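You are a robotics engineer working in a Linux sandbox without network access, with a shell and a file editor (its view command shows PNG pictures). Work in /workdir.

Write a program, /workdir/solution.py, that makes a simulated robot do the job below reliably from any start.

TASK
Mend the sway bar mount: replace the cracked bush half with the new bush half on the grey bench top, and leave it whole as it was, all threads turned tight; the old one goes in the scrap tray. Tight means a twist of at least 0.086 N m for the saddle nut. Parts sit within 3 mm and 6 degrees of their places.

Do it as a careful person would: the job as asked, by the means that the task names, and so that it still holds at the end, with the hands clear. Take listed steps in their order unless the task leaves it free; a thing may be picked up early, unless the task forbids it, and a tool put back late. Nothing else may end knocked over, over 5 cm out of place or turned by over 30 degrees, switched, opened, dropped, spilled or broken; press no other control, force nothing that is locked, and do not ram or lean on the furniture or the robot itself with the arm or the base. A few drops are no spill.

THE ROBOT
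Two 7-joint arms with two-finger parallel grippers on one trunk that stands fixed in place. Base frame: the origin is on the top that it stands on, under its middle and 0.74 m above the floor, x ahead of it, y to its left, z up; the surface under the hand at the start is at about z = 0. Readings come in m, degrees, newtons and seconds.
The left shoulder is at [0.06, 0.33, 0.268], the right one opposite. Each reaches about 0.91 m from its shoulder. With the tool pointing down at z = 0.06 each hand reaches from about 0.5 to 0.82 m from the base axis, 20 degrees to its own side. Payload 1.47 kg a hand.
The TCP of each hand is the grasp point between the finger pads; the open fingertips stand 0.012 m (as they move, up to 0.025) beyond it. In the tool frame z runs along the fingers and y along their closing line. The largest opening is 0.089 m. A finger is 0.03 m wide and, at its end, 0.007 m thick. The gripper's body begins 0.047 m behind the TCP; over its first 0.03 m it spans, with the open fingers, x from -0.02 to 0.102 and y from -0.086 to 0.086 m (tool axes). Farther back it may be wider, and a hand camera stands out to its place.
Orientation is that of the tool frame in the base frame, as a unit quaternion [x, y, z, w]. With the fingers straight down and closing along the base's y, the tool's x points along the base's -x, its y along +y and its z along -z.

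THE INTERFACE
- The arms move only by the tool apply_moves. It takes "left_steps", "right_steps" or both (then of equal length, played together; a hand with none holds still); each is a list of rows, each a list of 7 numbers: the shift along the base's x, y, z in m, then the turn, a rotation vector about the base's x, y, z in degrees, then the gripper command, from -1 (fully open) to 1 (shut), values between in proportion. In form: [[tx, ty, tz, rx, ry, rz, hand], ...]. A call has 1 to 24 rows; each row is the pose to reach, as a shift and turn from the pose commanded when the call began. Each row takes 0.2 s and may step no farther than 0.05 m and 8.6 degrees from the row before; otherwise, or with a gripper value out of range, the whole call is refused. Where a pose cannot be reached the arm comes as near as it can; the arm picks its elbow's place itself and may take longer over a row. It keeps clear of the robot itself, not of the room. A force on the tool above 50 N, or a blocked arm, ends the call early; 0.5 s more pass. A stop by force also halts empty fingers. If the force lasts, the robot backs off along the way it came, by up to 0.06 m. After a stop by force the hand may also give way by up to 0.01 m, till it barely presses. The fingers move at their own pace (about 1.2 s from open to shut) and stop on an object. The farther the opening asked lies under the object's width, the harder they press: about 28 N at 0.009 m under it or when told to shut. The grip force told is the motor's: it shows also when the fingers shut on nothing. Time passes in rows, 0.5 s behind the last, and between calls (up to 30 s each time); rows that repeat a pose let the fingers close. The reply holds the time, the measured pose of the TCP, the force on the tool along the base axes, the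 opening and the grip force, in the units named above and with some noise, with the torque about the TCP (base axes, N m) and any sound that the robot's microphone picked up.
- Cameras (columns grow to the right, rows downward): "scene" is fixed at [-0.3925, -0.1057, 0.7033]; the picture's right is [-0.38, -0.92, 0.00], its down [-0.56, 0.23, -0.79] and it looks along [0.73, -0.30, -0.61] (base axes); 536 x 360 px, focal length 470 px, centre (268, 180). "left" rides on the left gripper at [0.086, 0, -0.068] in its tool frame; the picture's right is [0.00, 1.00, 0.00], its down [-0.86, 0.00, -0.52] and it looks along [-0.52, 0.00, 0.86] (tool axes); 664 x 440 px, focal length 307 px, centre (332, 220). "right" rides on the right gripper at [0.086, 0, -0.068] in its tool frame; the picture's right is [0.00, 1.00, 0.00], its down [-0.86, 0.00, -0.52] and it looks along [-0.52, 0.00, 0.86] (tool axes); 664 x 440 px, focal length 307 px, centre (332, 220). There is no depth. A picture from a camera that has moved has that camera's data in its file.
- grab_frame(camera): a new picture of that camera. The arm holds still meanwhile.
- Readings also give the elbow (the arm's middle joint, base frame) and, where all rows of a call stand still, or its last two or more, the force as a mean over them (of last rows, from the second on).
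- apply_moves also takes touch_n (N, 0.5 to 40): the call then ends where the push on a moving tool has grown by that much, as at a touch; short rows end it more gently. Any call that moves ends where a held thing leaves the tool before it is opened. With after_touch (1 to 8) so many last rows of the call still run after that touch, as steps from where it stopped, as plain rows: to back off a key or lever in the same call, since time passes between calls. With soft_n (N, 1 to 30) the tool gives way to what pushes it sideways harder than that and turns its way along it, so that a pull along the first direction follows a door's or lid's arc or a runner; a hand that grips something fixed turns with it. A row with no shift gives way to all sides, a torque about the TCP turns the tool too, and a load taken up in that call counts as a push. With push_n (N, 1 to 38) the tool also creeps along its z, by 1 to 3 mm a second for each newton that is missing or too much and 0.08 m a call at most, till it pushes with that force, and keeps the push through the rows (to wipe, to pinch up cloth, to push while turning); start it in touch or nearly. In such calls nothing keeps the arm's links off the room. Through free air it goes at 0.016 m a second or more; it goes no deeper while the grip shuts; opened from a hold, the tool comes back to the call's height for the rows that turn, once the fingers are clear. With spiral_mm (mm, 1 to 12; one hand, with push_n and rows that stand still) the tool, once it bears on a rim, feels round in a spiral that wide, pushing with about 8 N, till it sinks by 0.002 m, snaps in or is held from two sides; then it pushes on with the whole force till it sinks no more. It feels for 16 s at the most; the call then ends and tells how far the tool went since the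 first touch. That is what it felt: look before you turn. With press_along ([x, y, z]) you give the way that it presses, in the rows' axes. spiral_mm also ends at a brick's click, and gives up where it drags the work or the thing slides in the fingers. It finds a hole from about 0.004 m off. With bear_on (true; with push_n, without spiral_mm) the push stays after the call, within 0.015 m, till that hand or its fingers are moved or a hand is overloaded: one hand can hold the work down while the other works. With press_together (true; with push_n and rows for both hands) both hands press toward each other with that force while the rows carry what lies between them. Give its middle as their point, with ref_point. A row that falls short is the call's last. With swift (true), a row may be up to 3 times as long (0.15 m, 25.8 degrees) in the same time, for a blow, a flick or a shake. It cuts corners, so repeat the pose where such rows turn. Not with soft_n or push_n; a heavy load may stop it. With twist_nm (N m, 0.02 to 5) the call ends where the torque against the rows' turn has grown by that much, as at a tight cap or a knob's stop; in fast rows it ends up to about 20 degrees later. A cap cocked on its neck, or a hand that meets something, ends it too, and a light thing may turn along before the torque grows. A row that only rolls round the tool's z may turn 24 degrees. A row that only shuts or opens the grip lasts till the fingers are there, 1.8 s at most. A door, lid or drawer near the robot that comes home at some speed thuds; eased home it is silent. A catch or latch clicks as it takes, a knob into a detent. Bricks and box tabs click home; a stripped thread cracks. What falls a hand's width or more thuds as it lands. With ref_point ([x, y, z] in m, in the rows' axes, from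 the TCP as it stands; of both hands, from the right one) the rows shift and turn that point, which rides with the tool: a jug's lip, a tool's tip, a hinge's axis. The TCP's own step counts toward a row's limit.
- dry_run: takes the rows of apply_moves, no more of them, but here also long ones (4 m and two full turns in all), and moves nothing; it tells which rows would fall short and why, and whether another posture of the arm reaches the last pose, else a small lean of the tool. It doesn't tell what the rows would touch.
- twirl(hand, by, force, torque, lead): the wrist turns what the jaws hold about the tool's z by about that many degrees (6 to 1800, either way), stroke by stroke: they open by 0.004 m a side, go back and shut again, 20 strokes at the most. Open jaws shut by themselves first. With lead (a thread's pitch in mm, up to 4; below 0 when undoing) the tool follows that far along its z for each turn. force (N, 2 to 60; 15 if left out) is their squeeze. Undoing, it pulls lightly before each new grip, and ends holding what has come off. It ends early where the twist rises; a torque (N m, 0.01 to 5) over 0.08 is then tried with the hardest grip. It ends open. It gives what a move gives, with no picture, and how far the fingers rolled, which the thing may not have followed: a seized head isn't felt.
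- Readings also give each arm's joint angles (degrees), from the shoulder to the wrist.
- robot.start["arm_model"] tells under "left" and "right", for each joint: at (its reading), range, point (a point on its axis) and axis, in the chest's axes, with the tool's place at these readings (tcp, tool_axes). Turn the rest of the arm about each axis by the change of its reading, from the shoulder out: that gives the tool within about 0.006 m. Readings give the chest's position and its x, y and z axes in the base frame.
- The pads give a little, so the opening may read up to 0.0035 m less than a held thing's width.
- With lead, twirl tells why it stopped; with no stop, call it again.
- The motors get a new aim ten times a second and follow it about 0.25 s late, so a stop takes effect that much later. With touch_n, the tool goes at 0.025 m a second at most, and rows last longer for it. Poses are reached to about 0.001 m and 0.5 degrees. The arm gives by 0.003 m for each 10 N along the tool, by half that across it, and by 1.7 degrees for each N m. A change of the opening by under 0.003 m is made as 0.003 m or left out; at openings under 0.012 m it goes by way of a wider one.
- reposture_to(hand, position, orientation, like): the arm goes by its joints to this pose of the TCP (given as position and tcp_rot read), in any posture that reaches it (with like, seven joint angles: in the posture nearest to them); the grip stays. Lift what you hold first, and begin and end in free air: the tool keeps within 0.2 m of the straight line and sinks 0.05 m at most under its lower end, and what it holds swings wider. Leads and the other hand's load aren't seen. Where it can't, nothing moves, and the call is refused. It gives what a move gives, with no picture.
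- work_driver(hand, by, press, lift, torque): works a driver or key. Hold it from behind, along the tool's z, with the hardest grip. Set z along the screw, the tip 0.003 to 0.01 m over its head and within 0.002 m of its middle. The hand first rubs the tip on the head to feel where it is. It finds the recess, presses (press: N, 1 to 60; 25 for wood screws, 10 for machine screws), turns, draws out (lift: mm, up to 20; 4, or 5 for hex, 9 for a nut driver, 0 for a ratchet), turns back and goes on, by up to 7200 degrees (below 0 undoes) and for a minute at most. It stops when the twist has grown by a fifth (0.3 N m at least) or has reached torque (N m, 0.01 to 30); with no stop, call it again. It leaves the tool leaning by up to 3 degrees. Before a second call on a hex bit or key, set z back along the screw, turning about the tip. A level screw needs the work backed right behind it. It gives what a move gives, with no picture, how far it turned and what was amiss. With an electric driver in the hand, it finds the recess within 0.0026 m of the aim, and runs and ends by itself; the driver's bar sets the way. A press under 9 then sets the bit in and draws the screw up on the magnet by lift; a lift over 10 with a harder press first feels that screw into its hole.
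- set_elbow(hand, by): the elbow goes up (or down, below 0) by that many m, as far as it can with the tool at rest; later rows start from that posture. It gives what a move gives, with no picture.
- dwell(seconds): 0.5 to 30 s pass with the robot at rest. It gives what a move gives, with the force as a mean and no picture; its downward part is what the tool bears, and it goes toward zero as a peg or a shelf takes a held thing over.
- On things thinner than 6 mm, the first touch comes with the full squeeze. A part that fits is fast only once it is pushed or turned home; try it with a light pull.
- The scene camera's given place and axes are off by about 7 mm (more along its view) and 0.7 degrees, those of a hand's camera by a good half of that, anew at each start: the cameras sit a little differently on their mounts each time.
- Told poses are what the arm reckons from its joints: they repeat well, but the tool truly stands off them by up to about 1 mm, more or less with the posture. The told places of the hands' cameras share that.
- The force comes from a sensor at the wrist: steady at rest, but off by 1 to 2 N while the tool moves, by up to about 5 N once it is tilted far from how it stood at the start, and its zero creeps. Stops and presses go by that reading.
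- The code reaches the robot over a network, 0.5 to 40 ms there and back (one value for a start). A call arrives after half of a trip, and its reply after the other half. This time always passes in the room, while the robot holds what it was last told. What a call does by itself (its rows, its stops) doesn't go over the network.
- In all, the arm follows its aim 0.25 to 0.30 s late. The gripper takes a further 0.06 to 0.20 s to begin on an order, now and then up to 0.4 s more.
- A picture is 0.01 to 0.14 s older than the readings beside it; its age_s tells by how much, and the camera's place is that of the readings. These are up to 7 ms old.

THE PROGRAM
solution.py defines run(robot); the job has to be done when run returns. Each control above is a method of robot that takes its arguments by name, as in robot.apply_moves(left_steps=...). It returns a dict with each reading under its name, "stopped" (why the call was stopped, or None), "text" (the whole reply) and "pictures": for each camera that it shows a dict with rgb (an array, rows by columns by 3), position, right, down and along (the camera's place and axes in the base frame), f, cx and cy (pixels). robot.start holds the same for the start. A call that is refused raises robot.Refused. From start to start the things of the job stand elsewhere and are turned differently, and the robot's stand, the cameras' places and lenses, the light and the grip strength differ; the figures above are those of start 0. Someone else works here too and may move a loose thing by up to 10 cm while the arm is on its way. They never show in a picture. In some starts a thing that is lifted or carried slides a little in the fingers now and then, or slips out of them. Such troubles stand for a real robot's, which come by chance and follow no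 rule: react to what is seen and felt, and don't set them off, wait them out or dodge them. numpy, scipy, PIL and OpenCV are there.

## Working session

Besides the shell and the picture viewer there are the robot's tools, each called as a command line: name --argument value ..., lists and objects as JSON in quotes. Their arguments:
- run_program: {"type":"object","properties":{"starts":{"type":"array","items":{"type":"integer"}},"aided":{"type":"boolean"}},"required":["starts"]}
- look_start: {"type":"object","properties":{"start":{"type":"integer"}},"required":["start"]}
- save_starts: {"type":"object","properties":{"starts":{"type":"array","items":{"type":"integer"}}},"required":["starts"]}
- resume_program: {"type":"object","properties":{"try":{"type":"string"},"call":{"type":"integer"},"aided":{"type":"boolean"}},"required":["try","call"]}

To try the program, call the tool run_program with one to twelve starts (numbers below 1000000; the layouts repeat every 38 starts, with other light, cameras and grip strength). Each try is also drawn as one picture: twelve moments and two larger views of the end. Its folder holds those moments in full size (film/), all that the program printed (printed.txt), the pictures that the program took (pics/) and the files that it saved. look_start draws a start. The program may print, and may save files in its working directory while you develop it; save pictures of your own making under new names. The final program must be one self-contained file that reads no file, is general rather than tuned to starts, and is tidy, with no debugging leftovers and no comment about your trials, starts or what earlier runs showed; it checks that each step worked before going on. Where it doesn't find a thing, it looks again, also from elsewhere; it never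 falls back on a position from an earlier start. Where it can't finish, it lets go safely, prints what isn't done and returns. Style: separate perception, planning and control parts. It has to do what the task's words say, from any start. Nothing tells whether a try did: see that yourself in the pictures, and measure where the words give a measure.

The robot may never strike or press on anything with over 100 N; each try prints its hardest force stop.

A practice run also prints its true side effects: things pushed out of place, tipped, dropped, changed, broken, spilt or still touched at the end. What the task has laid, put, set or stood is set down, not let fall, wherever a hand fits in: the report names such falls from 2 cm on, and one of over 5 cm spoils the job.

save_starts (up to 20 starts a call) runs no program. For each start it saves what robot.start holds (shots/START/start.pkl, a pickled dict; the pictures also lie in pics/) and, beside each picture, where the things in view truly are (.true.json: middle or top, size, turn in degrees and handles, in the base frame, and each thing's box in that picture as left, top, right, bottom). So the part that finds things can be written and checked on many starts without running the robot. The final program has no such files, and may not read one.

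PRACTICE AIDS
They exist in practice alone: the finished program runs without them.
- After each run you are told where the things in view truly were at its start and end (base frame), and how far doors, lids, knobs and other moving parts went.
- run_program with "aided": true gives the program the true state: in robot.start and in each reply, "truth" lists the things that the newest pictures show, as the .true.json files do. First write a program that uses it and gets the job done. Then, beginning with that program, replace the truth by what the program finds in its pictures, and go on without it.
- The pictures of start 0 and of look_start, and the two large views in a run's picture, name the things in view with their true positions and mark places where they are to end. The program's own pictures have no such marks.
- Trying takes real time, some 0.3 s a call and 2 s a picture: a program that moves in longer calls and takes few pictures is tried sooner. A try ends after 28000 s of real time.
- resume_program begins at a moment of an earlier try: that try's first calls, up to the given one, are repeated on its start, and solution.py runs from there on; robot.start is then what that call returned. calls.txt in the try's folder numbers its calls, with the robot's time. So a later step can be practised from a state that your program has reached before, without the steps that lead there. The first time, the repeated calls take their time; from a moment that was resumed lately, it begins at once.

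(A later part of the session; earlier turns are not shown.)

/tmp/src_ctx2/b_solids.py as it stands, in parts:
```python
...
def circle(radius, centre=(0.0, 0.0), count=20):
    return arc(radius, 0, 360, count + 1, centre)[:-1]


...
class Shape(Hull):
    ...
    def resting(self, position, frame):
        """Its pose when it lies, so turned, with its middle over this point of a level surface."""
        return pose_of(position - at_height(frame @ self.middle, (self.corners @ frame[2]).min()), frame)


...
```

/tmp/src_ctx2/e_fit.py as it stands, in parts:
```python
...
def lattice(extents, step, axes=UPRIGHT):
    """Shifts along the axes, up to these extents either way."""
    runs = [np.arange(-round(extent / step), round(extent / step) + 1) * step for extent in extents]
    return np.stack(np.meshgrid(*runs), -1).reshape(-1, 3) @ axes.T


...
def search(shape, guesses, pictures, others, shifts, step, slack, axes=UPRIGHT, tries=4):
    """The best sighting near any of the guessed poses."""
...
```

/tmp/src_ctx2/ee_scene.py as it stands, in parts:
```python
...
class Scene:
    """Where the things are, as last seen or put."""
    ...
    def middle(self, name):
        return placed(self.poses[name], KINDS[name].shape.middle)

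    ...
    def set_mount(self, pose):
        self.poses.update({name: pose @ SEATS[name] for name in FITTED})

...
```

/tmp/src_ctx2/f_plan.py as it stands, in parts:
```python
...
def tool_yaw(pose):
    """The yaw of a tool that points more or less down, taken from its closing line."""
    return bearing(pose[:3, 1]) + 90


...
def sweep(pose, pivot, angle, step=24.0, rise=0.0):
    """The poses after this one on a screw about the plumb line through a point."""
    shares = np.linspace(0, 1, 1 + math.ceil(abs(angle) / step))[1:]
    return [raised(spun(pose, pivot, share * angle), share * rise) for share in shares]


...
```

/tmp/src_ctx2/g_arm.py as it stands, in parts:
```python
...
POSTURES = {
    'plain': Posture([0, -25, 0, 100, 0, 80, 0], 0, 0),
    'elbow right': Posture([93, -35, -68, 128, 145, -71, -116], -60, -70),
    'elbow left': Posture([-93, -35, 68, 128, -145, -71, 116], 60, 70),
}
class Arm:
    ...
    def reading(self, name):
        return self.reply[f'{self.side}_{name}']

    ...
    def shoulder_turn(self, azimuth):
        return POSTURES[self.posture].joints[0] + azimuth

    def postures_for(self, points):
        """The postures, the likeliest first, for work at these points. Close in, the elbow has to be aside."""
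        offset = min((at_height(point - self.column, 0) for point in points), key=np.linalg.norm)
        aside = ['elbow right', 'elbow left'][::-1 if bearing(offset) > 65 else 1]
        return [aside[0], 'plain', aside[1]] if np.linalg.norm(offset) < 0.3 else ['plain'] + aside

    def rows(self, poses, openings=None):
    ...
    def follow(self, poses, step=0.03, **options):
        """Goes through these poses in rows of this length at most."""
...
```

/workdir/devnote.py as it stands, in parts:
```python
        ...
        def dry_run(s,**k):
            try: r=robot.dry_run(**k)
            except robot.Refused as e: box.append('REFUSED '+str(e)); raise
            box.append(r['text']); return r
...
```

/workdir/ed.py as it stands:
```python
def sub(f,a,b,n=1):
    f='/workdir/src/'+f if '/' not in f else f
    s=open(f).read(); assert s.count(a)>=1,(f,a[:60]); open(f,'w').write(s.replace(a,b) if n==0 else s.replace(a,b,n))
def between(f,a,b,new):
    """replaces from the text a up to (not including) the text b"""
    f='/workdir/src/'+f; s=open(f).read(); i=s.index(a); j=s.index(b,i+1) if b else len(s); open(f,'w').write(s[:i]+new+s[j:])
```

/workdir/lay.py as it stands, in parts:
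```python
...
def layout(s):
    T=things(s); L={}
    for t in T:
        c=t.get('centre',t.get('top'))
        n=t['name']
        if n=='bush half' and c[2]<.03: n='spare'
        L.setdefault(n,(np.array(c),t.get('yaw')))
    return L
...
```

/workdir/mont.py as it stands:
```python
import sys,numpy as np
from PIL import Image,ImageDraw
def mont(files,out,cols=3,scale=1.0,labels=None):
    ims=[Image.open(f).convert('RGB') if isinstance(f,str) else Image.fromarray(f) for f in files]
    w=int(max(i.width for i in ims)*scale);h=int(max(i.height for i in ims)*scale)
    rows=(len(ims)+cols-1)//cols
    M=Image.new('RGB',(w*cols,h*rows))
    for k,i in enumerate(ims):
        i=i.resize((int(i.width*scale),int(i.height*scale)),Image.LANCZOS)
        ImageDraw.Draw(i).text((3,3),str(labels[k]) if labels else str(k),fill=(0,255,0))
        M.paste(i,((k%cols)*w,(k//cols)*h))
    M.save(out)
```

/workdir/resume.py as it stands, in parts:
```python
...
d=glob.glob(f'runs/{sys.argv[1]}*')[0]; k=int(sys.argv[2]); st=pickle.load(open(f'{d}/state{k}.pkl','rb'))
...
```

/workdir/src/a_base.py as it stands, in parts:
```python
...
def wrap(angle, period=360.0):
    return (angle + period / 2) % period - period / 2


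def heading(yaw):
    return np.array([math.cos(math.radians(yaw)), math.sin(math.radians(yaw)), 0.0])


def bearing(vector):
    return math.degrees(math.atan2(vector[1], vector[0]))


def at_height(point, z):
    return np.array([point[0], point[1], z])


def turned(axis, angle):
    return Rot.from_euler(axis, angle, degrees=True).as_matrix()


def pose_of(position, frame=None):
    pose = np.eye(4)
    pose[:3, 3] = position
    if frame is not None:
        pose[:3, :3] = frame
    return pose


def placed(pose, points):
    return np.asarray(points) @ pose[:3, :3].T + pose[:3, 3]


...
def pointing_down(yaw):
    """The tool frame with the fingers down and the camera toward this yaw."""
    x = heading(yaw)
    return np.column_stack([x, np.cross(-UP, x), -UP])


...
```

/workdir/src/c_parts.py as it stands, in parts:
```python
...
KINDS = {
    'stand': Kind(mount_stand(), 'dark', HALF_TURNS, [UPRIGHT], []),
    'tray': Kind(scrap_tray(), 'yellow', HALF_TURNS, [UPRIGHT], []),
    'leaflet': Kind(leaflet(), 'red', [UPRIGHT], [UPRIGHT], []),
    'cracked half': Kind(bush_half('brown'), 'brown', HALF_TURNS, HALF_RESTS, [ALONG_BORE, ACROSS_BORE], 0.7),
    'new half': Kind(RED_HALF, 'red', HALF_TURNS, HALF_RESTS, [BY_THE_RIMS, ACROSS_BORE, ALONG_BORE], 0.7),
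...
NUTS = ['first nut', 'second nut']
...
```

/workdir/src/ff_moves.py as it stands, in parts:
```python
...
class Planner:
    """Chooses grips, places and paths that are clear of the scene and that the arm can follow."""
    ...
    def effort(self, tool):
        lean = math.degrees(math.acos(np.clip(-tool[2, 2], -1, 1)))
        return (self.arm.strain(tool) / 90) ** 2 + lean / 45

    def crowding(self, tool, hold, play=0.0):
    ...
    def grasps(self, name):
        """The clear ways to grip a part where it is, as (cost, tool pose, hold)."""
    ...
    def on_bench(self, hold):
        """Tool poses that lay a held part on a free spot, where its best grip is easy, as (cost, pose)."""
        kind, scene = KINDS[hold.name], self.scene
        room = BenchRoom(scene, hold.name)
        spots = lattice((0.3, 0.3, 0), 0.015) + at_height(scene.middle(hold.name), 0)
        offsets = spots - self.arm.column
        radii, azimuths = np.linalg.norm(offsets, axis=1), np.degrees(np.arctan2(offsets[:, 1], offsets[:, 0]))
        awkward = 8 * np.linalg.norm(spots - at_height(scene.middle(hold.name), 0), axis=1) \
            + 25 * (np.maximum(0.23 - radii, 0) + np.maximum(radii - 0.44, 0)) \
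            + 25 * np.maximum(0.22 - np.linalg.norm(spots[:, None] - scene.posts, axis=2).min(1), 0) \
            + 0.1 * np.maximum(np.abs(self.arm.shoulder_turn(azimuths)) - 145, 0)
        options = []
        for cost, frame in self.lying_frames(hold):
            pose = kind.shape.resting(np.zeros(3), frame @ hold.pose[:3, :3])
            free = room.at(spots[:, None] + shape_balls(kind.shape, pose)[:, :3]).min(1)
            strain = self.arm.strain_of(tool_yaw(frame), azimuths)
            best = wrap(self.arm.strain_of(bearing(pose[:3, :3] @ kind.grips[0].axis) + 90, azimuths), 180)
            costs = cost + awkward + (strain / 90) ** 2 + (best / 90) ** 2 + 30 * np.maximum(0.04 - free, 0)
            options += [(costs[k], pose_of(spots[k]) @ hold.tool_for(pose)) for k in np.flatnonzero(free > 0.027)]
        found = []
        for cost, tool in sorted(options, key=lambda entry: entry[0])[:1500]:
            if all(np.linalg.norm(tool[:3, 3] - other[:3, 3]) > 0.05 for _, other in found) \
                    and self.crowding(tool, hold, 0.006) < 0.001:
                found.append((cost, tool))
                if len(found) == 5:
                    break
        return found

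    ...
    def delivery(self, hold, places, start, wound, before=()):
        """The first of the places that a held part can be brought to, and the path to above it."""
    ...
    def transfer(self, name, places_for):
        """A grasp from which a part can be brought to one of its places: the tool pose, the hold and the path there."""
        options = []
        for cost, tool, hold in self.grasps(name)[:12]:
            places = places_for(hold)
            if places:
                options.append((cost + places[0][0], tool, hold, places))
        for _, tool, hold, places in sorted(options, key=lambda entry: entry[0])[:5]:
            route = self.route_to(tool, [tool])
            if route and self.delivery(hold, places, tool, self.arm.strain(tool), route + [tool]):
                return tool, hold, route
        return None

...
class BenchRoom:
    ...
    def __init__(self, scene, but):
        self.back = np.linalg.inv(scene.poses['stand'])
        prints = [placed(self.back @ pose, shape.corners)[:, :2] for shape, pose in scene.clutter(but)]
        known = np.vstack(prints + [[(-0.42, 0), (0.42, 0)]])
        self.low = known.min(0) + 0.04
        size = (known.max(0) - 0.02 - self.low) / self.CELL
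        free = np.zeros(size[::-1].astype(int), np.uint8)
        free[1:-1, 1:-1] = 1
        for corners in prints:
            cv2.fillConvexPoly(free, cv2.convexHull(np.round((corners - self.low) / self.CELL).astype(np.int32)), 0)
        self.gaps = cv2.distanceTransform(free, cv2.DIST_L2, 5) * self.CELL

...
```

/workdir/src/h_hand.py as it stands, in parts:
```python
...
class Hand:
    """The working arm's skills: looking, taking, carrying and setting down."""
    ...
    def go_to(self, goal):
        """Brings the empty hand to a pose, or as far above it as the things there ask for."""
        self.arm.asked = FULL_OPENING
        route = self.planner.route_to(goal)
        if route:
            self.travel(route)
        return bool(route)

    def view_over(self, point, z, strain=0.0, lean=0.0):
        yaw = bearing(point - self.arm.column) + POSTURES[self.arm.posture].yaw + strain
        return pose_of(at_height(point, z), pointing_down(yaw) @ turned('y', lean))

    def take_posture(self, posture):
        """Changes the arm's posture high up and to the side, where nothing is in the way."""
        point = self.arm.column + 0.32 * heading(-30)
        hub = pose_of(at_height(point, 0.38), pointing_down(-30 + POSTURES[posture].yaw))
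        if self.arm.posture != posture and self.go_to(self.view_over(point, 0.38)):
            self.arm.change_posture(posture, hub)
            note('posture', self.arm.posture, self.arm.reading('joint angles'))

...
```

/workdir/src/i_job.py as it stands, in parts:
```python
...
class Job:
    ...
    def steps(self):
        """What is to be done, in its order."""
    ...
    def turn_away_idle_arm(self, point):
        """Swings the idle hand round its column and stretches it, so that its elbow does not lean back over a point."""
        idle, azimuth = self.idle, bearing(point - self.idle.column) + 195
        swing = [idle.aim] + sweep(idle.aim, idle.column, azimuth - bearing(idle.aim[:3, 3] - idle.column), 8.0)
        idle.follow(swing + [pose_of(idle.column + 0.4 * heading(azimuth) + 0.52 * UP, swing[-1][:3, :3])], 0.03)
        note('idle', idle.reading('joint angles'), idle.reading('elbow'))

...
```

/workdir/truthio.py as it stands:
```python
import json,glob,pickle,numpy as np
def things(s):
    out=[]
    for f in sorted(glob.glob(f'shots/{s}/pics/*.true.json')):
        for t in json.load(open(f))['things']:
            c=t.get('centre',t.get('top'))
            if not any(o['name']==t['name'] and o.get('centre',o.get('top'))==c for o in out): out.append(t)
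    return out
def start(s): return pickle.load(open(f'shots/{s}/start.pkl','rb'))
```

View /workdir/runs/035_start15/film.png

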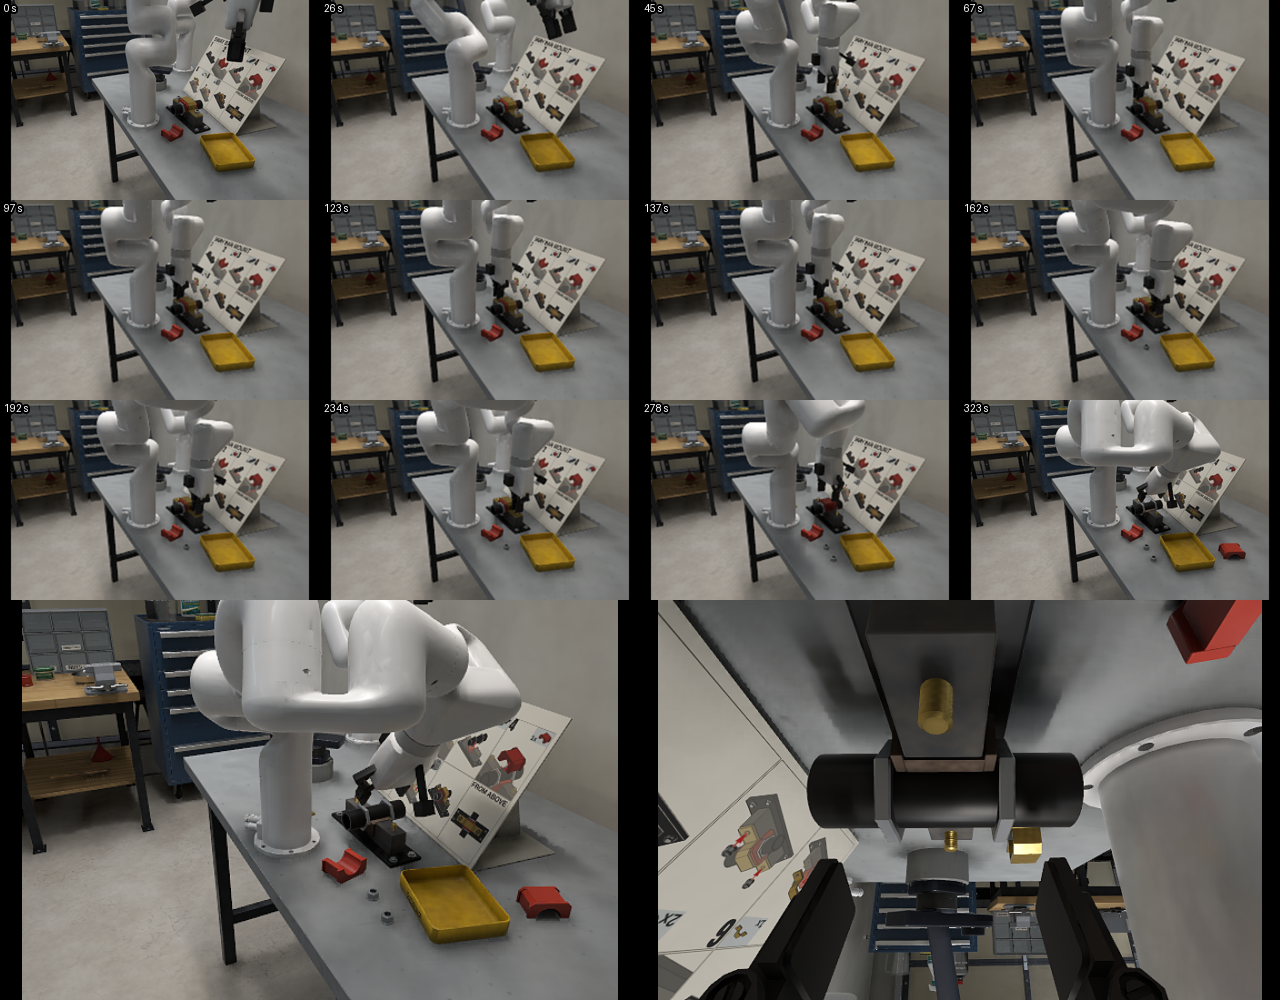

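```bash
cd /workdir && python3 - <<'P'
import pickle,numpy as np
s=pickle.load(open('shots/27/start.pkl','rb'))
for side in ('left','right'):
    m=s['arm_model'][side]; print(side,m['range'],m['at'])
P
grep -v "^pic" runs/035_start12/log.txt | sed -n '/STEP fit the new half/,$p' | cut -c1-200 | awk '{k=$1" "$2" "$3" "$4" "$5; if(k!=p)print; p=k}' | head -40; cat lay.py | head -20; python3 lay.py | sed -n '13p;21p;28p;36p;16p;30p'
```

```text
left [[-175.0, 175.0], [-116.0, 118.0], [-175.0, 175.0], [-3.0, 181.0], [-175.0, 175.0], [-95.0, 178.0], [-175.0, 175.0]] [-49.58, -12.48, 23.82, 110.6, 5.13, 80.82, 152.93]
right [[-175.0, 175.0], [-116.0, 118.0], [-175.0, 175.0], [-3.0, 181.0], [-175.0, 175.0], [-95.0, 178.0], [-175.0, 175.0]] [43.28, 2.5, 4.16, 91.12, -0.2, 86.37, -132.48]
STEP fit the new half 342.4 9
no: [0.0131, -0.214, 0.0417] -68 right hand would fall short: row 2, 3, 4, 5, 6, 7 (row 2: joint 2, 4 at its end (1 is at the shoulder); short by 0.031 m and 9.0 degrees; no clear posture reaches the 
no: [0.0131, -0.214, 0.0417] 112 right hand would fall short: row 2, 3, 4, 5, 6, 7, 8, 9 (row 2: joint 2, 4 at its end (1 is at the shoulder); short by 0.031 m and 14.0 degrees; no clear posture reach
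posture elbow left [-133.4, -26.3, 73.7, 94.2, -154.7, -93.3, 89.9]
no: [0.0131, -0.214, 0.0417] 52 right hand would fall short: row 1, 2, 3, 4, 5, 6, 7, 8, 9, 10, 11, 12, 13, 14 (row 1: the arm would meet the robot's body; short by 0.046 m and 4.0 degrees; no clear p
no: [0.0131, -0.214, 0.0417] -128 right hand would fall short: row 1, 3, 4, 5, 6, 7, 8, 9, 10, 11, 12, 13, 14 (row 1: the arm would meet the robot's body; short by 0.054 m and 11.0 degrees; no clear p
no: [0.0131, -0.214, 0.0417] 52 right hand would fall short: row 1, 2, 3, 4, 5, 6, 7, 8, 9, 10, 11, 12, 13, 14 (row 1: the arm would meet the robot's body; short by 0.046 m and 4.0 degrees; no clear p
no: [0.0131, -0.214, 0.0277] 52 right hand would fall short: row 1, 2, 3, 4, 5, 6, 7, 8, 9, 10, 11, 12, 13, 14 (row 1: the arm would meet the robot's body; short by 0.046 m and 4.0 degrees; no clear p
no: [0.0131, -0.214, 0.0417] -128 right hand would fall short: row 1, 3, 4, 5, 6, 7, 8, 9, 10, 11, 12, 13, 14 (row 1: the arm would meet the robot's body; short by 0.054 m and 11.0 degrees; no clear p
no: [0.0131, -0.214, 0.0262] -38 right hand would fall short: row 1, 2, 3, 4, 5, 6, 7, 8, 9, 10, 11, 12, 13 (row 1: the arm would meet the robot's body; short by 0.06 m and 4.0 degrees; no clear postu
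no: [0.0131, -0.214, 0.0277] -128 right hand would fall short: row 1, 2, 3, 4, 5, 6, 7, 8, 9, 10, 11, 12, 13, 14 (row 1: the arm would meet the robot's body; short by 0.055 m and 11.0 degrees; no clea
no: [0.0131, -0.214, 0.0417] 52 right hand would fall short: row 1, 2, 3, 4, 5, 6, 7, 8, 9, 10, 11, 12, 13, 14 (row 1: the arm would meet the robot's body; short by 0.046 m and 4.0 degrees; no clear p
no: [0.0131, -0.214, 0.0417] -128 right hand would fall short: row 1, 3, 4, 5, 6, 7, 8, 9, 10, 11, 12, 13, 14 (row 1: the arm would meet the robot's body; short by 0.054 m and 11.0 degrees; no clear p
no: [0.0131, -0.214, 0.0417] 52 right hand would fall short: row 1, 2, 3, 4, 5, 6, 7, 8, 9, 10, 11, 12, 13, 14 (row 1: the arm would meet the robot's body; short by 0.046 m and 4.0 degrees; no clear p
no: [0.0131, -0.214, 0.0277] 52 right hand would fall short: row 1, 2, 3, 4, 5, 6, 7, 8, 9, 10, 11, 12, 13, 14 (row 1: the arm would meet the robot's body; short by 0.046 m and 4.0 degrees; no clear p
no: [0.0131, -0.214, 0.0417] -128 right hand would fall short: row 1, 3, 4, 5, 6, 7, 8, 9, 10, 11, 12, 13, 14 (row 1: the arm would meet the robot's body; short by 0.054 m and 11.0 degrees; no clear p
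no: [0.0131, -0.214, 0.0262] -38 right hand would fall short: row 1, 2, 3, 4, 5, 6, 7, 8, 9, 10, 11, 12, 13 (row 1: the arm would meet the robot's body; short by 0.06 m and 4.0 degrees; no clear postu
no: [0.0131, -0.214, 0.0277] -128 right hand would fall short: row 1, 2, 3, 4, 5, 6, 7, 8, 9, 10, 11, 12, 13, 14 (row 1: the arm would meet the robot's body; short by 0.055 m and 11.0 degrees; no clea
no: [0.0131, -0.214, 0.0417] 52 right hand would fall short: row 1, 2, 3, 4, 5, 6, 7, 8, 9, 10, 11, 12, 13, 14 (row 1: the arm would meet the robot's body; short by 0.046 m and 4.0 degrees; no clear p
no: [0.0131, -0.214, 0.0417] -128 right hand would fall short: row 1, 3, 4, 5, 6, 7, 8, 9, 10, 11, 12, 13, 14 (row 1: the arm would meet the robot's body; short by 0.054 m and 11.0 degrees; no clear p
no: [0.0131, -0.214, 0.0417] 52 right hand would fall short: row 1, 2, 3, 4, 5, 6, 7, 8, 9, 10, 11, 12, 13, 14 (row 1: the arm would meet the robot's body; short by 0.046 m and 4.0 degrees; no clear p
no: [0.0131, -0.214, 0.0277] 52 right hand would fall short: row 1, 2, 3, 4, 5, 6, 7, 8, 9, 10, 11, 12, 13, 14 (row 1: the arm would meet the robot's body; short by 0.046 m and 4.0 degrees; no clear p
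no: [0.0131, -0.214, 0.0417] -128 right hand would fall short: row 1, 3, 4, 5, 6, 7, 8, 9, 10, 11, 12, 13, 14 (row 1: the arm would meet the robot's body; short by 0.054 m and 11.0 degrees; no clear p
no: [0.0131, -0.214, 0.0262] -38 right hand would fall short: row 1, 2, 3, 4, 5, 6, 7, 8, 9, 10, 11, 12, 13 (row 1: the arm would meet the robot's body; short by 0.06 m and 4.0 degrees; no clear postu
no: [0.0131, -0.214, 0.0277] -128 right hand would fall short: row 1, 2, 3, 4, 5, 6, 7, 8, 9, 10, 11, 12, 13, 14 (row 1: the arm would meet the robot's body; short by 0.055 m and 11.0 degrees; no clea
posture plain [-29.3, -29.7, -0.5, 119.5, -0.1, 90.0, 0.2]
no: [0.0131, -0.214, 0.0417] -68 right hand would fall short: row 9, 10, 11, 12, 13, 14 (row 9: joint 2, 4 at its end (1 is at the shoulder); short by 0.03 m and 8.0 degrees; no clear posture reaches 
no: [0.0131, -0.214, 0.0417] 112 right hand would fall short: row 4, 5, 6, 7, 8, 9, 10, 11, 12, 13, 14 (row 4: the arm would meet the robot's body; short by 0.02 m and 11.0 degrees; no clear posture r
no: [0.0131, -0.214, 0.0417] -68 right hand would fall short: row 9, 10, 11, 12, 13, 14 (row 9: joint 2, 4 at its end (1 is at the shoulder); short by 0.03 m and 8.0 degrees; no clear posture reaches 
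no: [0.0131, -0.214, 0.0417] 112 right hand would fall short: row 4, 5, 6, 7, 8, 9, 10, 11, 12, 13, 14 (row 4: the arm would meet the robot's body; short by 0.02 m and 11.0 degrees; no clear posture r
no: [0.0131, -0.214, 0.0277] -68 right hand would fall short: row 9, 10, 11, 12, 13, 14, 15 (row 9: joint 2, 4 at its end (1 is at the shoulder); short by 0.02 m and 5.0 degrees; no clear posture reac
no: [0.0131, -0.214, 0.0262] 22 right hand would fall short: row 8, 9, 10, 11, 12, 13, 14, 15 (row 8: the arm would meet the robot's body; short by 0.025 m and 10.0 degrees; no clear posture reaches t
no: [0.0131, -0.214, 0.0277] 112 right hand would fall short: row 4, 5, 6, 7, 8, 9, 10, 11, 12, 13, 14, 15 (row 4: the arm would meet the robot's body; short by 0.004 m and 2.0 degrees; no clear postu
posture elbow left [-134.4, -27.3, 73.6, 94.2, -153.9, -93.9, 89.1]
no: [0.0131, -0.214, 0.0417] 52 right hand would fall short: row 1, 2, 3, 4, 5, 6, 7, 8, 9, 10, 11, 12, 13, 14, 15 (row 1: the arm would meet the robot's body; short by 0.046 m and 4.0 degrees; no cle
no: [0.0131, -0.214, 0.0417] -128 right hand would fall short: row 1, 3, 4, 5, 6, 7, 8, 9, 10, 11, 12, 13, 14, 15 (row 1: the arm would meet the robot's body; short by 0.054 m and 11.0 degrees; no cle
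no: [0.0131, -0.214, 0.0417] 52 right hand would fall short: row 1, 2, 3, 4, 5, 6, 7, 8, 9, 10, 11, 12, 13, 14, 15 (row 1: the arm would meet the robot's body; short by 0.046 m and 4.0 degrees; no cle
no: [0.0131, -0.214, 0.0277] 52 right hand would fall short: row 1, 2, 3, 4, 5, 6, 7, 8, 9, 10, 11, 12, 13, 14, 15 (row 1: the arm would meet the robot's body; short by 0.046 m and 4.0 degrees; no cle
no: [0.0131, -0.214, 0.0417] -128 right hand would fall short: row 1, 3, 4, 5, 6, 7, 8, 9, 10, 11, 12, 13, 14, 15 (row 1: the arm would meet the robot's body; short by 0.054 m and 11.0 degrees; no cle
no: [0.0131, -0.214, 0.0262] -38 right hand would fall short: row 1, 2, 3, 4, 5, 6, 7, 8, 9, 10, 11, 12, 13, 14, 15 (row 1: the arm would meet the robot's body; short by 0.06 m and 4.0 degrees; no cle
from truthio import *
def layout(s):
    T=things(s); L={}
    for t in T:
        c=t.get('centre',t.get('top'))
        n=t['name']
        if n=='bush half' and c[2]<.03: n='spare'
        L.setdefault(n,(np.array(c),t.get('yaw')))
    return L
if __name__=='__main__':
  for s in range(38):
    L=layout(s)
    print(s,' | '.join('%s %.3f %.3f %4.0f'%(n[:5],L[n][0][0],L[n][0][1],L[n][1]) if n in L else n+' ?' for n in ('saddle clamp','spare','scrap tray','leaflet')))
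12 saddl 0.170 0.070  -90 | spare 0.015 -0.206  133 | scrap 0.185 -0.115 -174 | leafl 0.502 0.159  -89
15 saddl 0.212 -0.255  -45 | spare 0.193 -0.396   58 | scrap 0.376 -0.437  -61 | leafl 0.344 -0.101  -51
20 saddl 0.170 -0.030  -90 | spare 0.018 -0.182  -31 | scrap 0.256 -0.291  -95 | leafl 0.492 -0.118  -95
27 saddl 0.170 0.170  -90 | spare 0.109 -0.007 -107 | scrap 0.236 -0.177  -73 | leafl 0.464 0.248  -79
29 saddl 0.212 -0.255  -45 | spare 0.197 -0.389  -95 | scrap 0.337 -0.482   76 | leafl 0.361 -0.033  -54
35 saddl 0.170 0.170  -90 | spare 0.008 -0.116  118 | scrap 0.213 -0.090  -81 | leafl 0.474 0.250  -82
```

View /workdir/runs/035_start12/film.png

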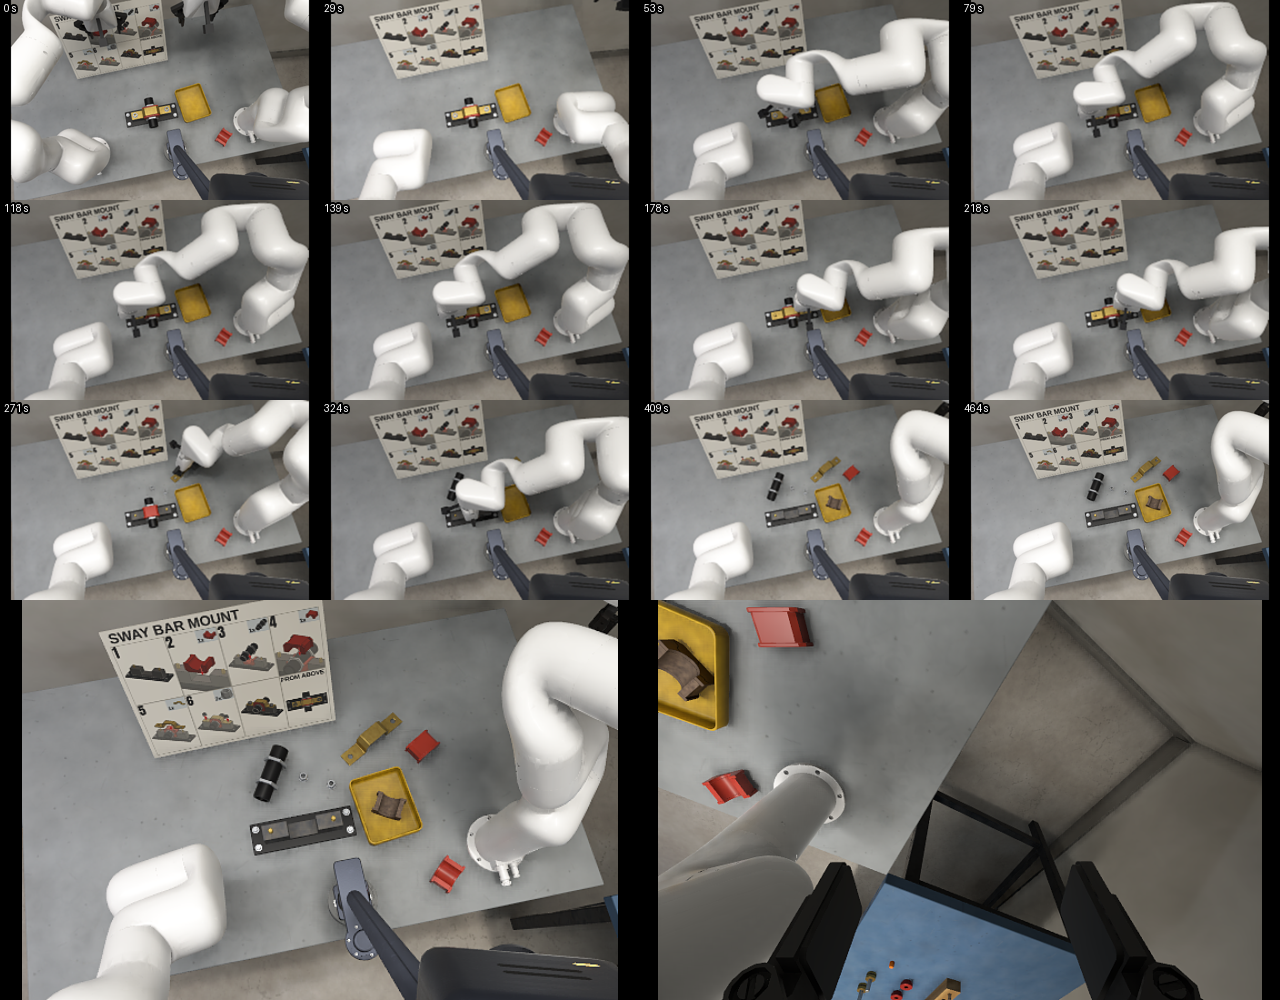

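```bash
cd /workdir && python3 - <<'P'
from ed import *
sub('g_arm.py',"return POSTURES[self.posture].joints[0] + azimuth","return POSTURES[self.posture].joints[0] + self.mirror * azimuth")
sub('g_arm.py',"[::-1 if bearing(offset) > 65 else 1]","[::-1 if self.mirror * bearing(offset) > 65 else 1]")
sub('h_hand.py',"yaw = bearing(point - self.arm.column) + POSTURES[self.arm.posture].yaw + strain","yaw = bearing(point - self.arm.column) + self.arm.mirror * (POSTURES[self.arm.posture].yaw + strain)")
sub('h_hand.py',"""        point = self.arm.column + 0.32 * heading(-30)
        hub = pose_of(at_height(point, 0.38), pointing_down(-30 + POSTURES[posture].yaw))
""","""        point = self.arm.column + 0.32 * heading(-30 * self.arm.mirror)
        hub = pose_of(at_height(point, 0.38), pointing_down((POSTURES[posture].yaw - 30) * self.arm.mirror))
""")
P
cat > /tmp/exp27.py <<'E'
import re
def scan(hand,name,z,label):
    arm=hand.arm; p=hand.scene.middle(name); out=[]
    az=bearing(p-arm.column)
    for strain in range(-180,181,20):
        top=hand.view_over(p,0.2,strain); low=hand.view_over(p,z,strain)
        start=arm.aim
        n=12; poses=[between(pose_of(start[:3,3]),pose_of(top[:3,3]),s) @ pose_of((0,0,0),pointing_down(tool_yaw(start)+s*(wrap(az-bearing(start[:3,3]-arm.column))+arm.mirror*(strain-arm.wound)))) for s in np.linspace(0,1,5)[1:]]
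        r=arm.robot.dry_run(**{f'{arm.side}_steps':arm.rows(poses+[low])})['text']
        m=re.search(r'fall short: row ([\d, ]+) \(row \d+: ([^;]*); short by ([\d.]+) m and ([\d.]+)',r)
        out.append('%d/%d:%s'%(strain,wrap(tool_yaw(low)),'ok' if not m else m.group(1).replace(', ','')+('O' if 'other' in m.group(2) else 'B' if 'body' in m.group(2) else 'J')+str(int(1000*float(m.group(3))))))
    print(label,' '.join(out))
def run(robot):
    job=Job(robot); Job.steps(job)
    h=job.hand; idle=job.idle; idle.aim=idle.pose
    h.go_to(h.view_over(job.scene.middle('stand'),0.2))
    scan(h,'first nut',0.0827,'R az140')
    for az in (172,95,50):
        swing=[idle.aim]+sweep(idle.aim,idle.column,az-bearing(idle.aim[:3,3]-idle.column),8.0)
        idle.follow(swing,0.045); print(idle.reading('joint angles'))
        scan(h,'first nut',0.0827,'R az%d'%az)
    h.go_to(h.view_over(job.arm.column+0.3*heading(0),0.4))
    L=Hand(idle,job.scene); idle.reply=job.arm.reply
    L.take_posture('elbow right'); print(idle.posture,idle.reading('joint angles'))
    print(L.go_to(L.view_over(job.scene.middle('stand'),0.2)),idle.reading('joint angles'))
    scan(L,'first nut',0.0827,'L first'); scan(L,'second nut',0.0827,'L second'); scan(L,'clamp',0.076,'L mid')
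E
python3 resume.py 035_start27 3 && ./build.sh devnote.py /tmp/res.py /tmp/exp27.py
```

```text
2043 lines
035_start27 call 28
2071 lines
```

resume_program --try "035_start27" --call 28

```text
start 27: the program ran to its end; ended at 83 s after 147 calls; force stops 0; side effects: none; picture: runs/036_start27/film.png
truly, at the start (base frame, m): bush half middle [0.109, -0.007, 0.014], turned -107.0 degrees; bar stub middle [0.17, 0.17, 0.048], turned -90.0 degrees; bush half middle [0.17, 0.17, 0.063], turned -90.0 degrees; saddle clamp middle [0.17, 0.17, 0.066], turned -90.0 degrees; saddle nut middle [0.17, 0.236, 0.061], turned -90.0 degrees; saddle nut middle [0.17, 0.104, 0.061], turned -90.0 degrees; tray top [0.236, -0.177, 0.004], turned -73.0 degrees; leaflet middle [0.464, 0.248, 0.133], turned -79.0 degrees; scrap tray middle [0.236, -0.177, 0.015], turned -73.0 degrees
truly, at the end (base frame, m): bush half middle [0.109, -0.007, 0.014], turned -107.0 degrees; bar stub middle [0.17, 0.17, 0.048], turned -90.0 degrees; bush half middle [0.17, 0.17, 0.063], turned -90.0 degrees; saddle clamp middle [0.17, 0.17, 0.066], turned -90.0 degrees; saddle nut middle [0.17, 0.236, 0.061], turned -90.0 degrees; saddle nut middle [0.17, 0.104, 0.061], turned -90.0 degrees; cracked bush half middle [0.17, 0.17, 0.034], turned -90.0 degrees; tray top [0.236, -0.177, 0.004], turned -73.0 degrees; leaflet middle [0.464, 0.248, 0.133], turned -79.0 degrees; scrap tray middle [0.236, -0.177, 0.015], turned -73.0 degrees
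R az140 -180/-101:ok -160/-81:ok -140/-61:ok -120/-41:ok -100/-21:ok -80/-1:ok -60/18:45O10 -40/38:45O14 -20/58:45O13 0/78:ok 20/98:45O15 40/118:345O12 60/138:345O17 80/158:345O16 100/178:2345O5 120/-161:2345O9 140/-141:2345O11 160/-121:2345O11 180/-101:2345O11
[-136.7, -3.3, -33.2, 70.1, -1.6, 112.8, 159.1]
R az172 -180/-101:ok -160/-81:ok -140/-61:ok -120/-41:ok -100/-21:ok -80/-1:ok -60/18:ok -40/38:345O6 -20/58:45O19 0/78:4O3 20/98:45O4 40/118:45O19 60/138:345O11 80/158:2345O3 100/178:2345O8 120/-161:2345O12 140/-141:2345O14 160/-121:2345O16 180/-101:2345O17
[-93.9, -2.8, -1.2, 70.1, 0.2, 112.8, 157.3]
R az95 -180/-101:45O10 -160/-81:2345O5 -140/-61:2345O4 -120/-41:2345O4 -100/-21:2345O4 -80/-1:345O18 -60/18:345O14 -40/38:345O7 -20/58:45O14 0/78:2345O18 20/98:12345O6 40/118:12345O8 60/138:12345O9 80/158:12345O10 100/178:12345O10 120/-161:12345O11 140/-141:12345O11 160/-121:12345O11 180/-101:12345O11
[-69.0, -3.1, 17.7, 70.2, 0.9, 112.7, 156.4]
R az50 -180/-101:12345O3 -160/-81:12345O2 -140/-61:2345O17 -120/-41:2345O15 -100/-21:2345O13 -80/-1:2345O12 -60/18:2345O10 -40/38:2345O7 -20/58:ok 0/78:ok 20/98:ok 40/118:ok 60/138:ok 80/158:ok 100/178:ok 120/-161:ok 140/-141:ok 160/-121:ok 180/-101:ok
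elbow right [75.2, -29.6, -71.8, 94.8, 151.9, -94.6, -86.9]
True [90.3, -25.2, -24.5, 144.1, 167.7, -60.0, -101.0]
L first -180/-160:345B14 -160/179:345B12 -140/159:345B8 -120/139:345B2 -100/119:45B10 -80/99:ok -60/79:ok -40/59:345B4 -20/39:45B17 0/19:ok 20/0:ok 40/-20:ok 60/-40:ok 80/-60:ok 100/-80:ok 120/-100:ok 140/-120:45B7 160/-140:45B13 180/-160:45B16
L second -180/176:ok -160/156:ok -140/136:ok -120/116:ok -100/96:ok -80/76:ok -60/56:ok -40/36:ok -20/16:ok 0/-3:ok 20/-23:ok 40/-43:ok 60/-63:ok 80/-83:ok 100/-103:ok 120/-123:ok 140/-143:45J3 160/-163:45J10 180/176:45J16
L mid -180/-175:ok -160/164:ok -140/144:ok -120/124:ok -100/104:ok -80/84:ok -60/64:ok -40/44:ok -20/24:ok 0/4:ok 20/-15:ok 40/-35:ok 60/-55:ok 80/-75:ok 100/-95:ok 120/-115:ok 140/-135:ok 160/-155:45J2 180/-175:45J2
```

```bash
cd /workdir
python3 - <<'P'
from ed import *
sub('i_job.py',"bearing(point - self.idle.column) + 195","bearing(point - self.idle.column) + 105")
sub('i_job.py',"so that its elbow does not lean back over a point.","so that its shoulder and elbow are off a point.")
sub('ff_moves.py',"""        return (self.arm.strain(tool) / 90) ** 2 + lean / 45
""","""        wrist = placed(tool, (0, 0, -0.2)) - self.arm.column
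        return (self.arm.strain(tool) / 90) ** 2 + lean / 45 + 100 * max(0.155 - np.linalg.norm(wrist[:2]), 0)
""")
sub('ff_moves.py',"for cost, tool, hold in self.grasps(name)[:12]:","for cost, tool, hold in self.grasps(name):")
sub('ff_moves.py',"sorted(options, key=lambda entry: entry[0])[:5]:\n            route = self.route_to","sorted(options, key=lambda entry: entry[0])[:14]:\n            route = self.route_to")
sub('ff_moves.py',"[[(-0.42, 0), (0.42, 0)]]","[[(-0.54, 0), (0.54, 0)]]")
sub('ff_moves.py',"+ 0.1 * np.maximum(np.abs(self.arm.shoulder_turn(azimuths)) - 145, 0)","+ 0.01 * np.maximum(np.abs(self.arm.shoulder_turn(azimuths)) - 140, 0) ** 2")
sub('ff_moves.py',"spots = lattice((0.3, 0.3, 0), 0.015)","spots = lattice((0.42, 0.42, 0), 0.015)")
P
cat dev.py | head -30; cat truthio.py; cat t8.py | head -40
```

```text
import glob,json,time,pickle,sys
for _f in sorted(glob.glob('/workdir/src/[a-z]*_*.py')): exec(compile(open(_f).read(),_f,'exec'))
from mont import mont
def shot(f):
    c=json.load(open(f.replace('.png','.json'))); c={k:np.array(v) for k,v in c.items()}; c['rgb']=cv2.imread(f)[...,::-1].copy(); return c
CAM=pose_of([.0865,0,-.068],Rot.from_matrix(np.column_stack([[0,1,0],[-.857,0,-.515],[-.515,0,.857]])).as_matrix())
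def pic(f,err=None,w=.0888):
    p=Picture(shot(f) if isinstance(f,str) else f,err)
    if abs(p.focal-306.6)<.2: p.blockers=[(finger_shape(w),p.told@np.linalg.inv(CAM))]
    return p
def overlay(pic,bodies,s=2,box=None,gamma=1.4):
    im=(255*(pic.rgb/255)**(1/gamma)).astype('u1'); im=cv2.resize(im,None,fx=s,fy=s,interpolation=cv2.INTER_CUBIC)
    allp=[]
    for i,(sh,po) in enumerate(bodies):
        p,w=pic.outline(sh,po,bodies[:i]+bodies[i+1:])
        uv=pic.project(p); allp.append(uv)
        for u,v in (uv+.5)*s-.5: cv2.circle(im,(int(round(u)),int(round(v))),1,[(0,255,0),(0,255,255),(255,0,255),(80,120,255),(255,255,255)][i%5],-1)
    if isinstance(box,str):
        a=np.vstack(allp); box=np.r_[np.maximum(a.min(0)-20,0),a.max(0)+20].astype(int)
    if box is not None: im=im[box[1]*s:box[3]*s,box[0]*s:box[2]*s]
    return im
def show(s):
    if s is None: return 'None'
    return '%s yaw %.1f tilt %.1f  e %.2f c %.2f n %d s %.2f'%(s.pose[:3,3].round(4),bearing(s.pose[:,0]),math.degrees(math.acos(np.clip(s.pose[2,2],-1,1))),s.edges,s.colour,s.count,s.score)
import json,glob,pickle,numpy as np
def things(s):
    out=[]
    for f in sorted(glob.glob(f'shots/{s}/pics/*.true.json')):
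        for t in json.load(open(f))['things']:
            c=t.get('centre',t.get('top'))
            if not any(o['name']==t['name'] and o.get('centre',o.get('top'))==c for o in out): out.append(t)
    return out
def start(s): return pickle.load(open(f'shots/{s}/start.pkl','rb'))
from dev import *
import builtins; builtins.note=lambda *a:None
d='runs/024_start0'
st=pickle.load(open(d+'/state11.pkl','rb')); err=st['err']; stand=st['poses']['stand']
fs=sorted(glob.glob(d+'/pics/*_right.png')); print([f[-13:-10] for f in fs])
ims=[cv2.resize(cv2.imread(f)[100:400,170:490],(640,600),interpolation=cv2.INTER_CUBIC) for f in fs[5:7]]
b=cv2.imread(sorted(glob.glob(d+'/film/*'))[-1]); print(b.shape)
cv2.imwrite('/tmp/o.png',np.hstack(ims+[cv2.resize(b[150:300,220:400],(720,600),interpolation=cv2.INTER_CUBIC)]))
```

```bash
cd /workdir && cat > parksim.py <<'E'
from dev import *
import builtins; builtins.note=lambda *a:None
from lay import layout
from truthio import start
class FR:
    Refused=Exception
    def __init__(s,st): s.start=st
class FA(Arm):
    wound=0
    def can_follow(s,p): return True
def setup(s):
    L=layout(s); arm=FA(FR(start(s)),'right')
    sc=Scene([np.zeros(3),arm.column,np.array([.06,.33,0])])
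    c,y=L['saddle clamp']; sc.set_mount(pose_of(at_height(c,0),turned('z',y)))
    c,y=L['scrap tray']; sc.poses['tray']=pose_of(at_height(c,0),turned('z',y))
    c,y=L['leaflet']; sc.poses['leaflet']=pose_of(at_height(c,0),turned('z',y))
    if 'spare' in L: c,y=L['spare']; sc.poses['new half']=KINDS['new half'].shape.resting(at_height(c,0),turned('z',y))
    arm.posture=arm.postures_for([sc.middle('stand')])[0]
    arm.aim=pose_of(at_height(sc.middle('stand'),.2),pointing_down(bearing(sc.middle('stand')-arm.column)+POSTURES[arm.posture].yaw))
    return arm,sc,Planner(arm,sc)
def draw(sc,routes,label):
    im=np.full((330,330,3),255,'u1'); P=lambda p:np.stack([165-(p[...,1]+.15)*300,290-(p[...,0]+.1)*300],-1).astype(np.int32)
    cv2.polylines(im,[P(placed(sc.poses['stand'],[(-.6,-.23,0),(.6,-.23,0),(.6,.47,0),(-.6,.47,0)]))],True,(0,0,0))
    col={'tray':(0,200,230),'new half':(0,0,255),'upper half':(200,0,200),'clamp':(0,130,180),'bar':(0,0,0),'leaflet':(200,200,200)}
    for n,p in sc.poses.items(): cv2.fillConvexPoly(im,cv2.convexHull(P(placed(p,KINDS[n].shape.corners))),col.get(n,(120,120,120)))
    for p in sc.posts: cv2.circle(im,tuple(int(v) for v in P(p)),int(.065*300),(255,150,0),-1)
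    for r in routes: cv2.polylines(im,[P(np.array([q[:3,3] for q in r]))],False,(0,160,0))
    cv2.putText(im,label,(3,15),0,.5,(0,0,0)); return im
if __name__=='__main__':
  ims=[]
  for s in [int(a) for a in sys.argv[1:]] or range(38):
    arm,sc,pl=setup(s); out=[]; rs=[]; t=time.time()
    for n in NUTS+['clamp','upper half','bar','cracked half','new half']:
        pf=pl.in_tray if n=='cracked half' else pl.on_seat if n=='new half' else pl.on_bench
        if n not in sc.poses: continue
        plan=pl.transfer(n,pf)
        if not plan: out.append(n[:5]+' NONE'); continue
        tool,hold,_=plan; place,route=pl.delivery(hold,pf(hold),tool,arm.strain(tool)); rs.append(route)
        sc.poses[n]=place@hold.pose; o=place[:3,3]-arm.column
        low=max(placed(r@hold.pose,KINDS[n].shape.corners)[:,2].min() for r in route)
        out.append('%s r%.2f a%.0f h%.0f%s'%(n[:3],np.hypot(*o[:2]),bearing(o),low*1000,' L%.0f'%np.degrees(np.arccos(-tool[2,2])) if tool[2,2]>-.99 else ''))
    print(s,' | '.join(out),'%.0fs'%(time.time()-t),flush=True); ims.append(draw(sc,rs,str(s)))
  ims+=[ims[0]*0]*(-len(ims)%5)
  for k in range(0,len(ims),20): cv2.imwrite('/tmp/park%d.png'%(k//20),np.vstack([np.hstack(ims[j:j+5]) for j in range(k,min(k+20,len(ims)),5)]))
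E
timeout 560 python3 parksim.py 15 29 26 36 13 21 33 10 32 12 20 27 35 0 3
```

```text
15 fir r0.24 a55 h86 | sec r0.23 a-31 h80 | cla r0.44 a-31 h89 | upp r0.46 a-8 h82 | bar r0.51 a3 h243 L30 | cra r0.33 a-19 h74 | new r0.17 a26 h74 21s
29 fir r0.25 a48 h86 | sec r0.27 a19 h81 | cla r0.38 a2 h89 | upp r0.43 a-8 h83 | bar r0.46 a-19 h74 | cra r0.32 a-29 h74 | new r0.17 a26 h75 18s
26 fir r0.25 a48 h86 | sec r0.27 a19 h81 | cla r0.30 a-6 h90 | upp r0.40 a-11 h83 | bar r0.47 a2 h74 | cra r0.36 a-35 h73 | new r0.17 a26 h75 18s
36 fir r0.25 a48 h86 | sec r0.25 a-14 h80 | cla r0.44 a-14 h89 | upp r0.19 a-28 h84 | bar r0.49 a-37 h74 | cra r0.35 a-35 h74 | new r0.17 a26 h74 17s
13 fir r0.24 a50 h87 | sec r0.28 a-7 h81 | cla r0.41 a-2 h97 | upp r0.43 a-14 h82 | bar r0.53 a-2 h74 | cra r0.37 a-34 h73 | new r0.17 a26 h74 17s
21 fir r0.25 a48 h86 | sec r0.28 a-7 h81 | cla r0.23 a-23 h90 | upp r0.35 a0 h83 | bar r0.41 a-22 h74 | cra r0.50 a-4 h73 | new r0.17 a26 h74 16s
33 fir r0.24 a50 h87 | sec r0.28 a-7 h81 | cla r0.31 a-20 h89 | upp r0.34 a8 h84 | bar r0.36 a-33 h74 | cra r0.51 a-1 h73 | new r0.17 a26 h74 19s
10 fir r0.27 a8 h95 | sec r0.27 a-5 h80 | cla r0.24 a-37 h89 | upp r0.39 a3 h83 | bar r0.41 a13 h118 L30 | cra r0.39 a-18 h73 | new r0.16 a43 h74 22s
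32 fir r0.28 a47 h81 | sec r0.26 a25 h85 | cla r0.24 a-6 h90 | upp r0.37 a-21 h82 | bar r0.38 a-35 h70 | cra r0.45 a-5 h73 | new r0.16 a43 h74 17s
12 fir r0.44 a59 h86 | sec r0.38 a56 h83 | cla r0.36 a35 h89 | upp r0.25 a23 h82 | bar r0.51 a61 h75 | cra r0.25 a60 h74 | new r0.41 a75 h74 19s
20 fir r0.42 a61 h80 | sec r0.30 a48 h82 | cla r0.35 a43 h91 | upp r0.46 a54 h84 | bar r0.49 a73 h72 | cra r0.20 a11 h74 | new r0.32 a70 h74 19s
27 fir r0.43 a63 h85 | sec r0.37 a63 h80 | cla r0.43 a45 h89 | upp r0.50 a62 h85 | bar r0.36 a26 h71 | cra r0.23 a41 h73 | new r0.51 a78 h74 18s
35 fir r0.43 a63 h85 | sec r0.42 a55 h81 | cla r0.39 a36 h89 | upp r0.50 a62 h85 | bar r0.31 a18 h74 | cra r0.28 a58 h74 | new r0.51 a78 h74 19s
0 fir r0.25 a48 h86 | sec r0.27 a19 h81 | cla r0.24 a-22 h90 | upp r0.29 a34 h85 | bar r0.35 a-34 h74 | cra r0.36 a-3 h74 | new r0.17 a26 h74 17s
3 fir r0.25 a48 h86 | sec r0.27 a19 h81 | cla r0.31 a-14 h90 | upp r0.37 a-26 h83 | bar r0.42 a-38 h74 | cra r0.47 a1 h73 | new r0.17 a26 h74 17s
```

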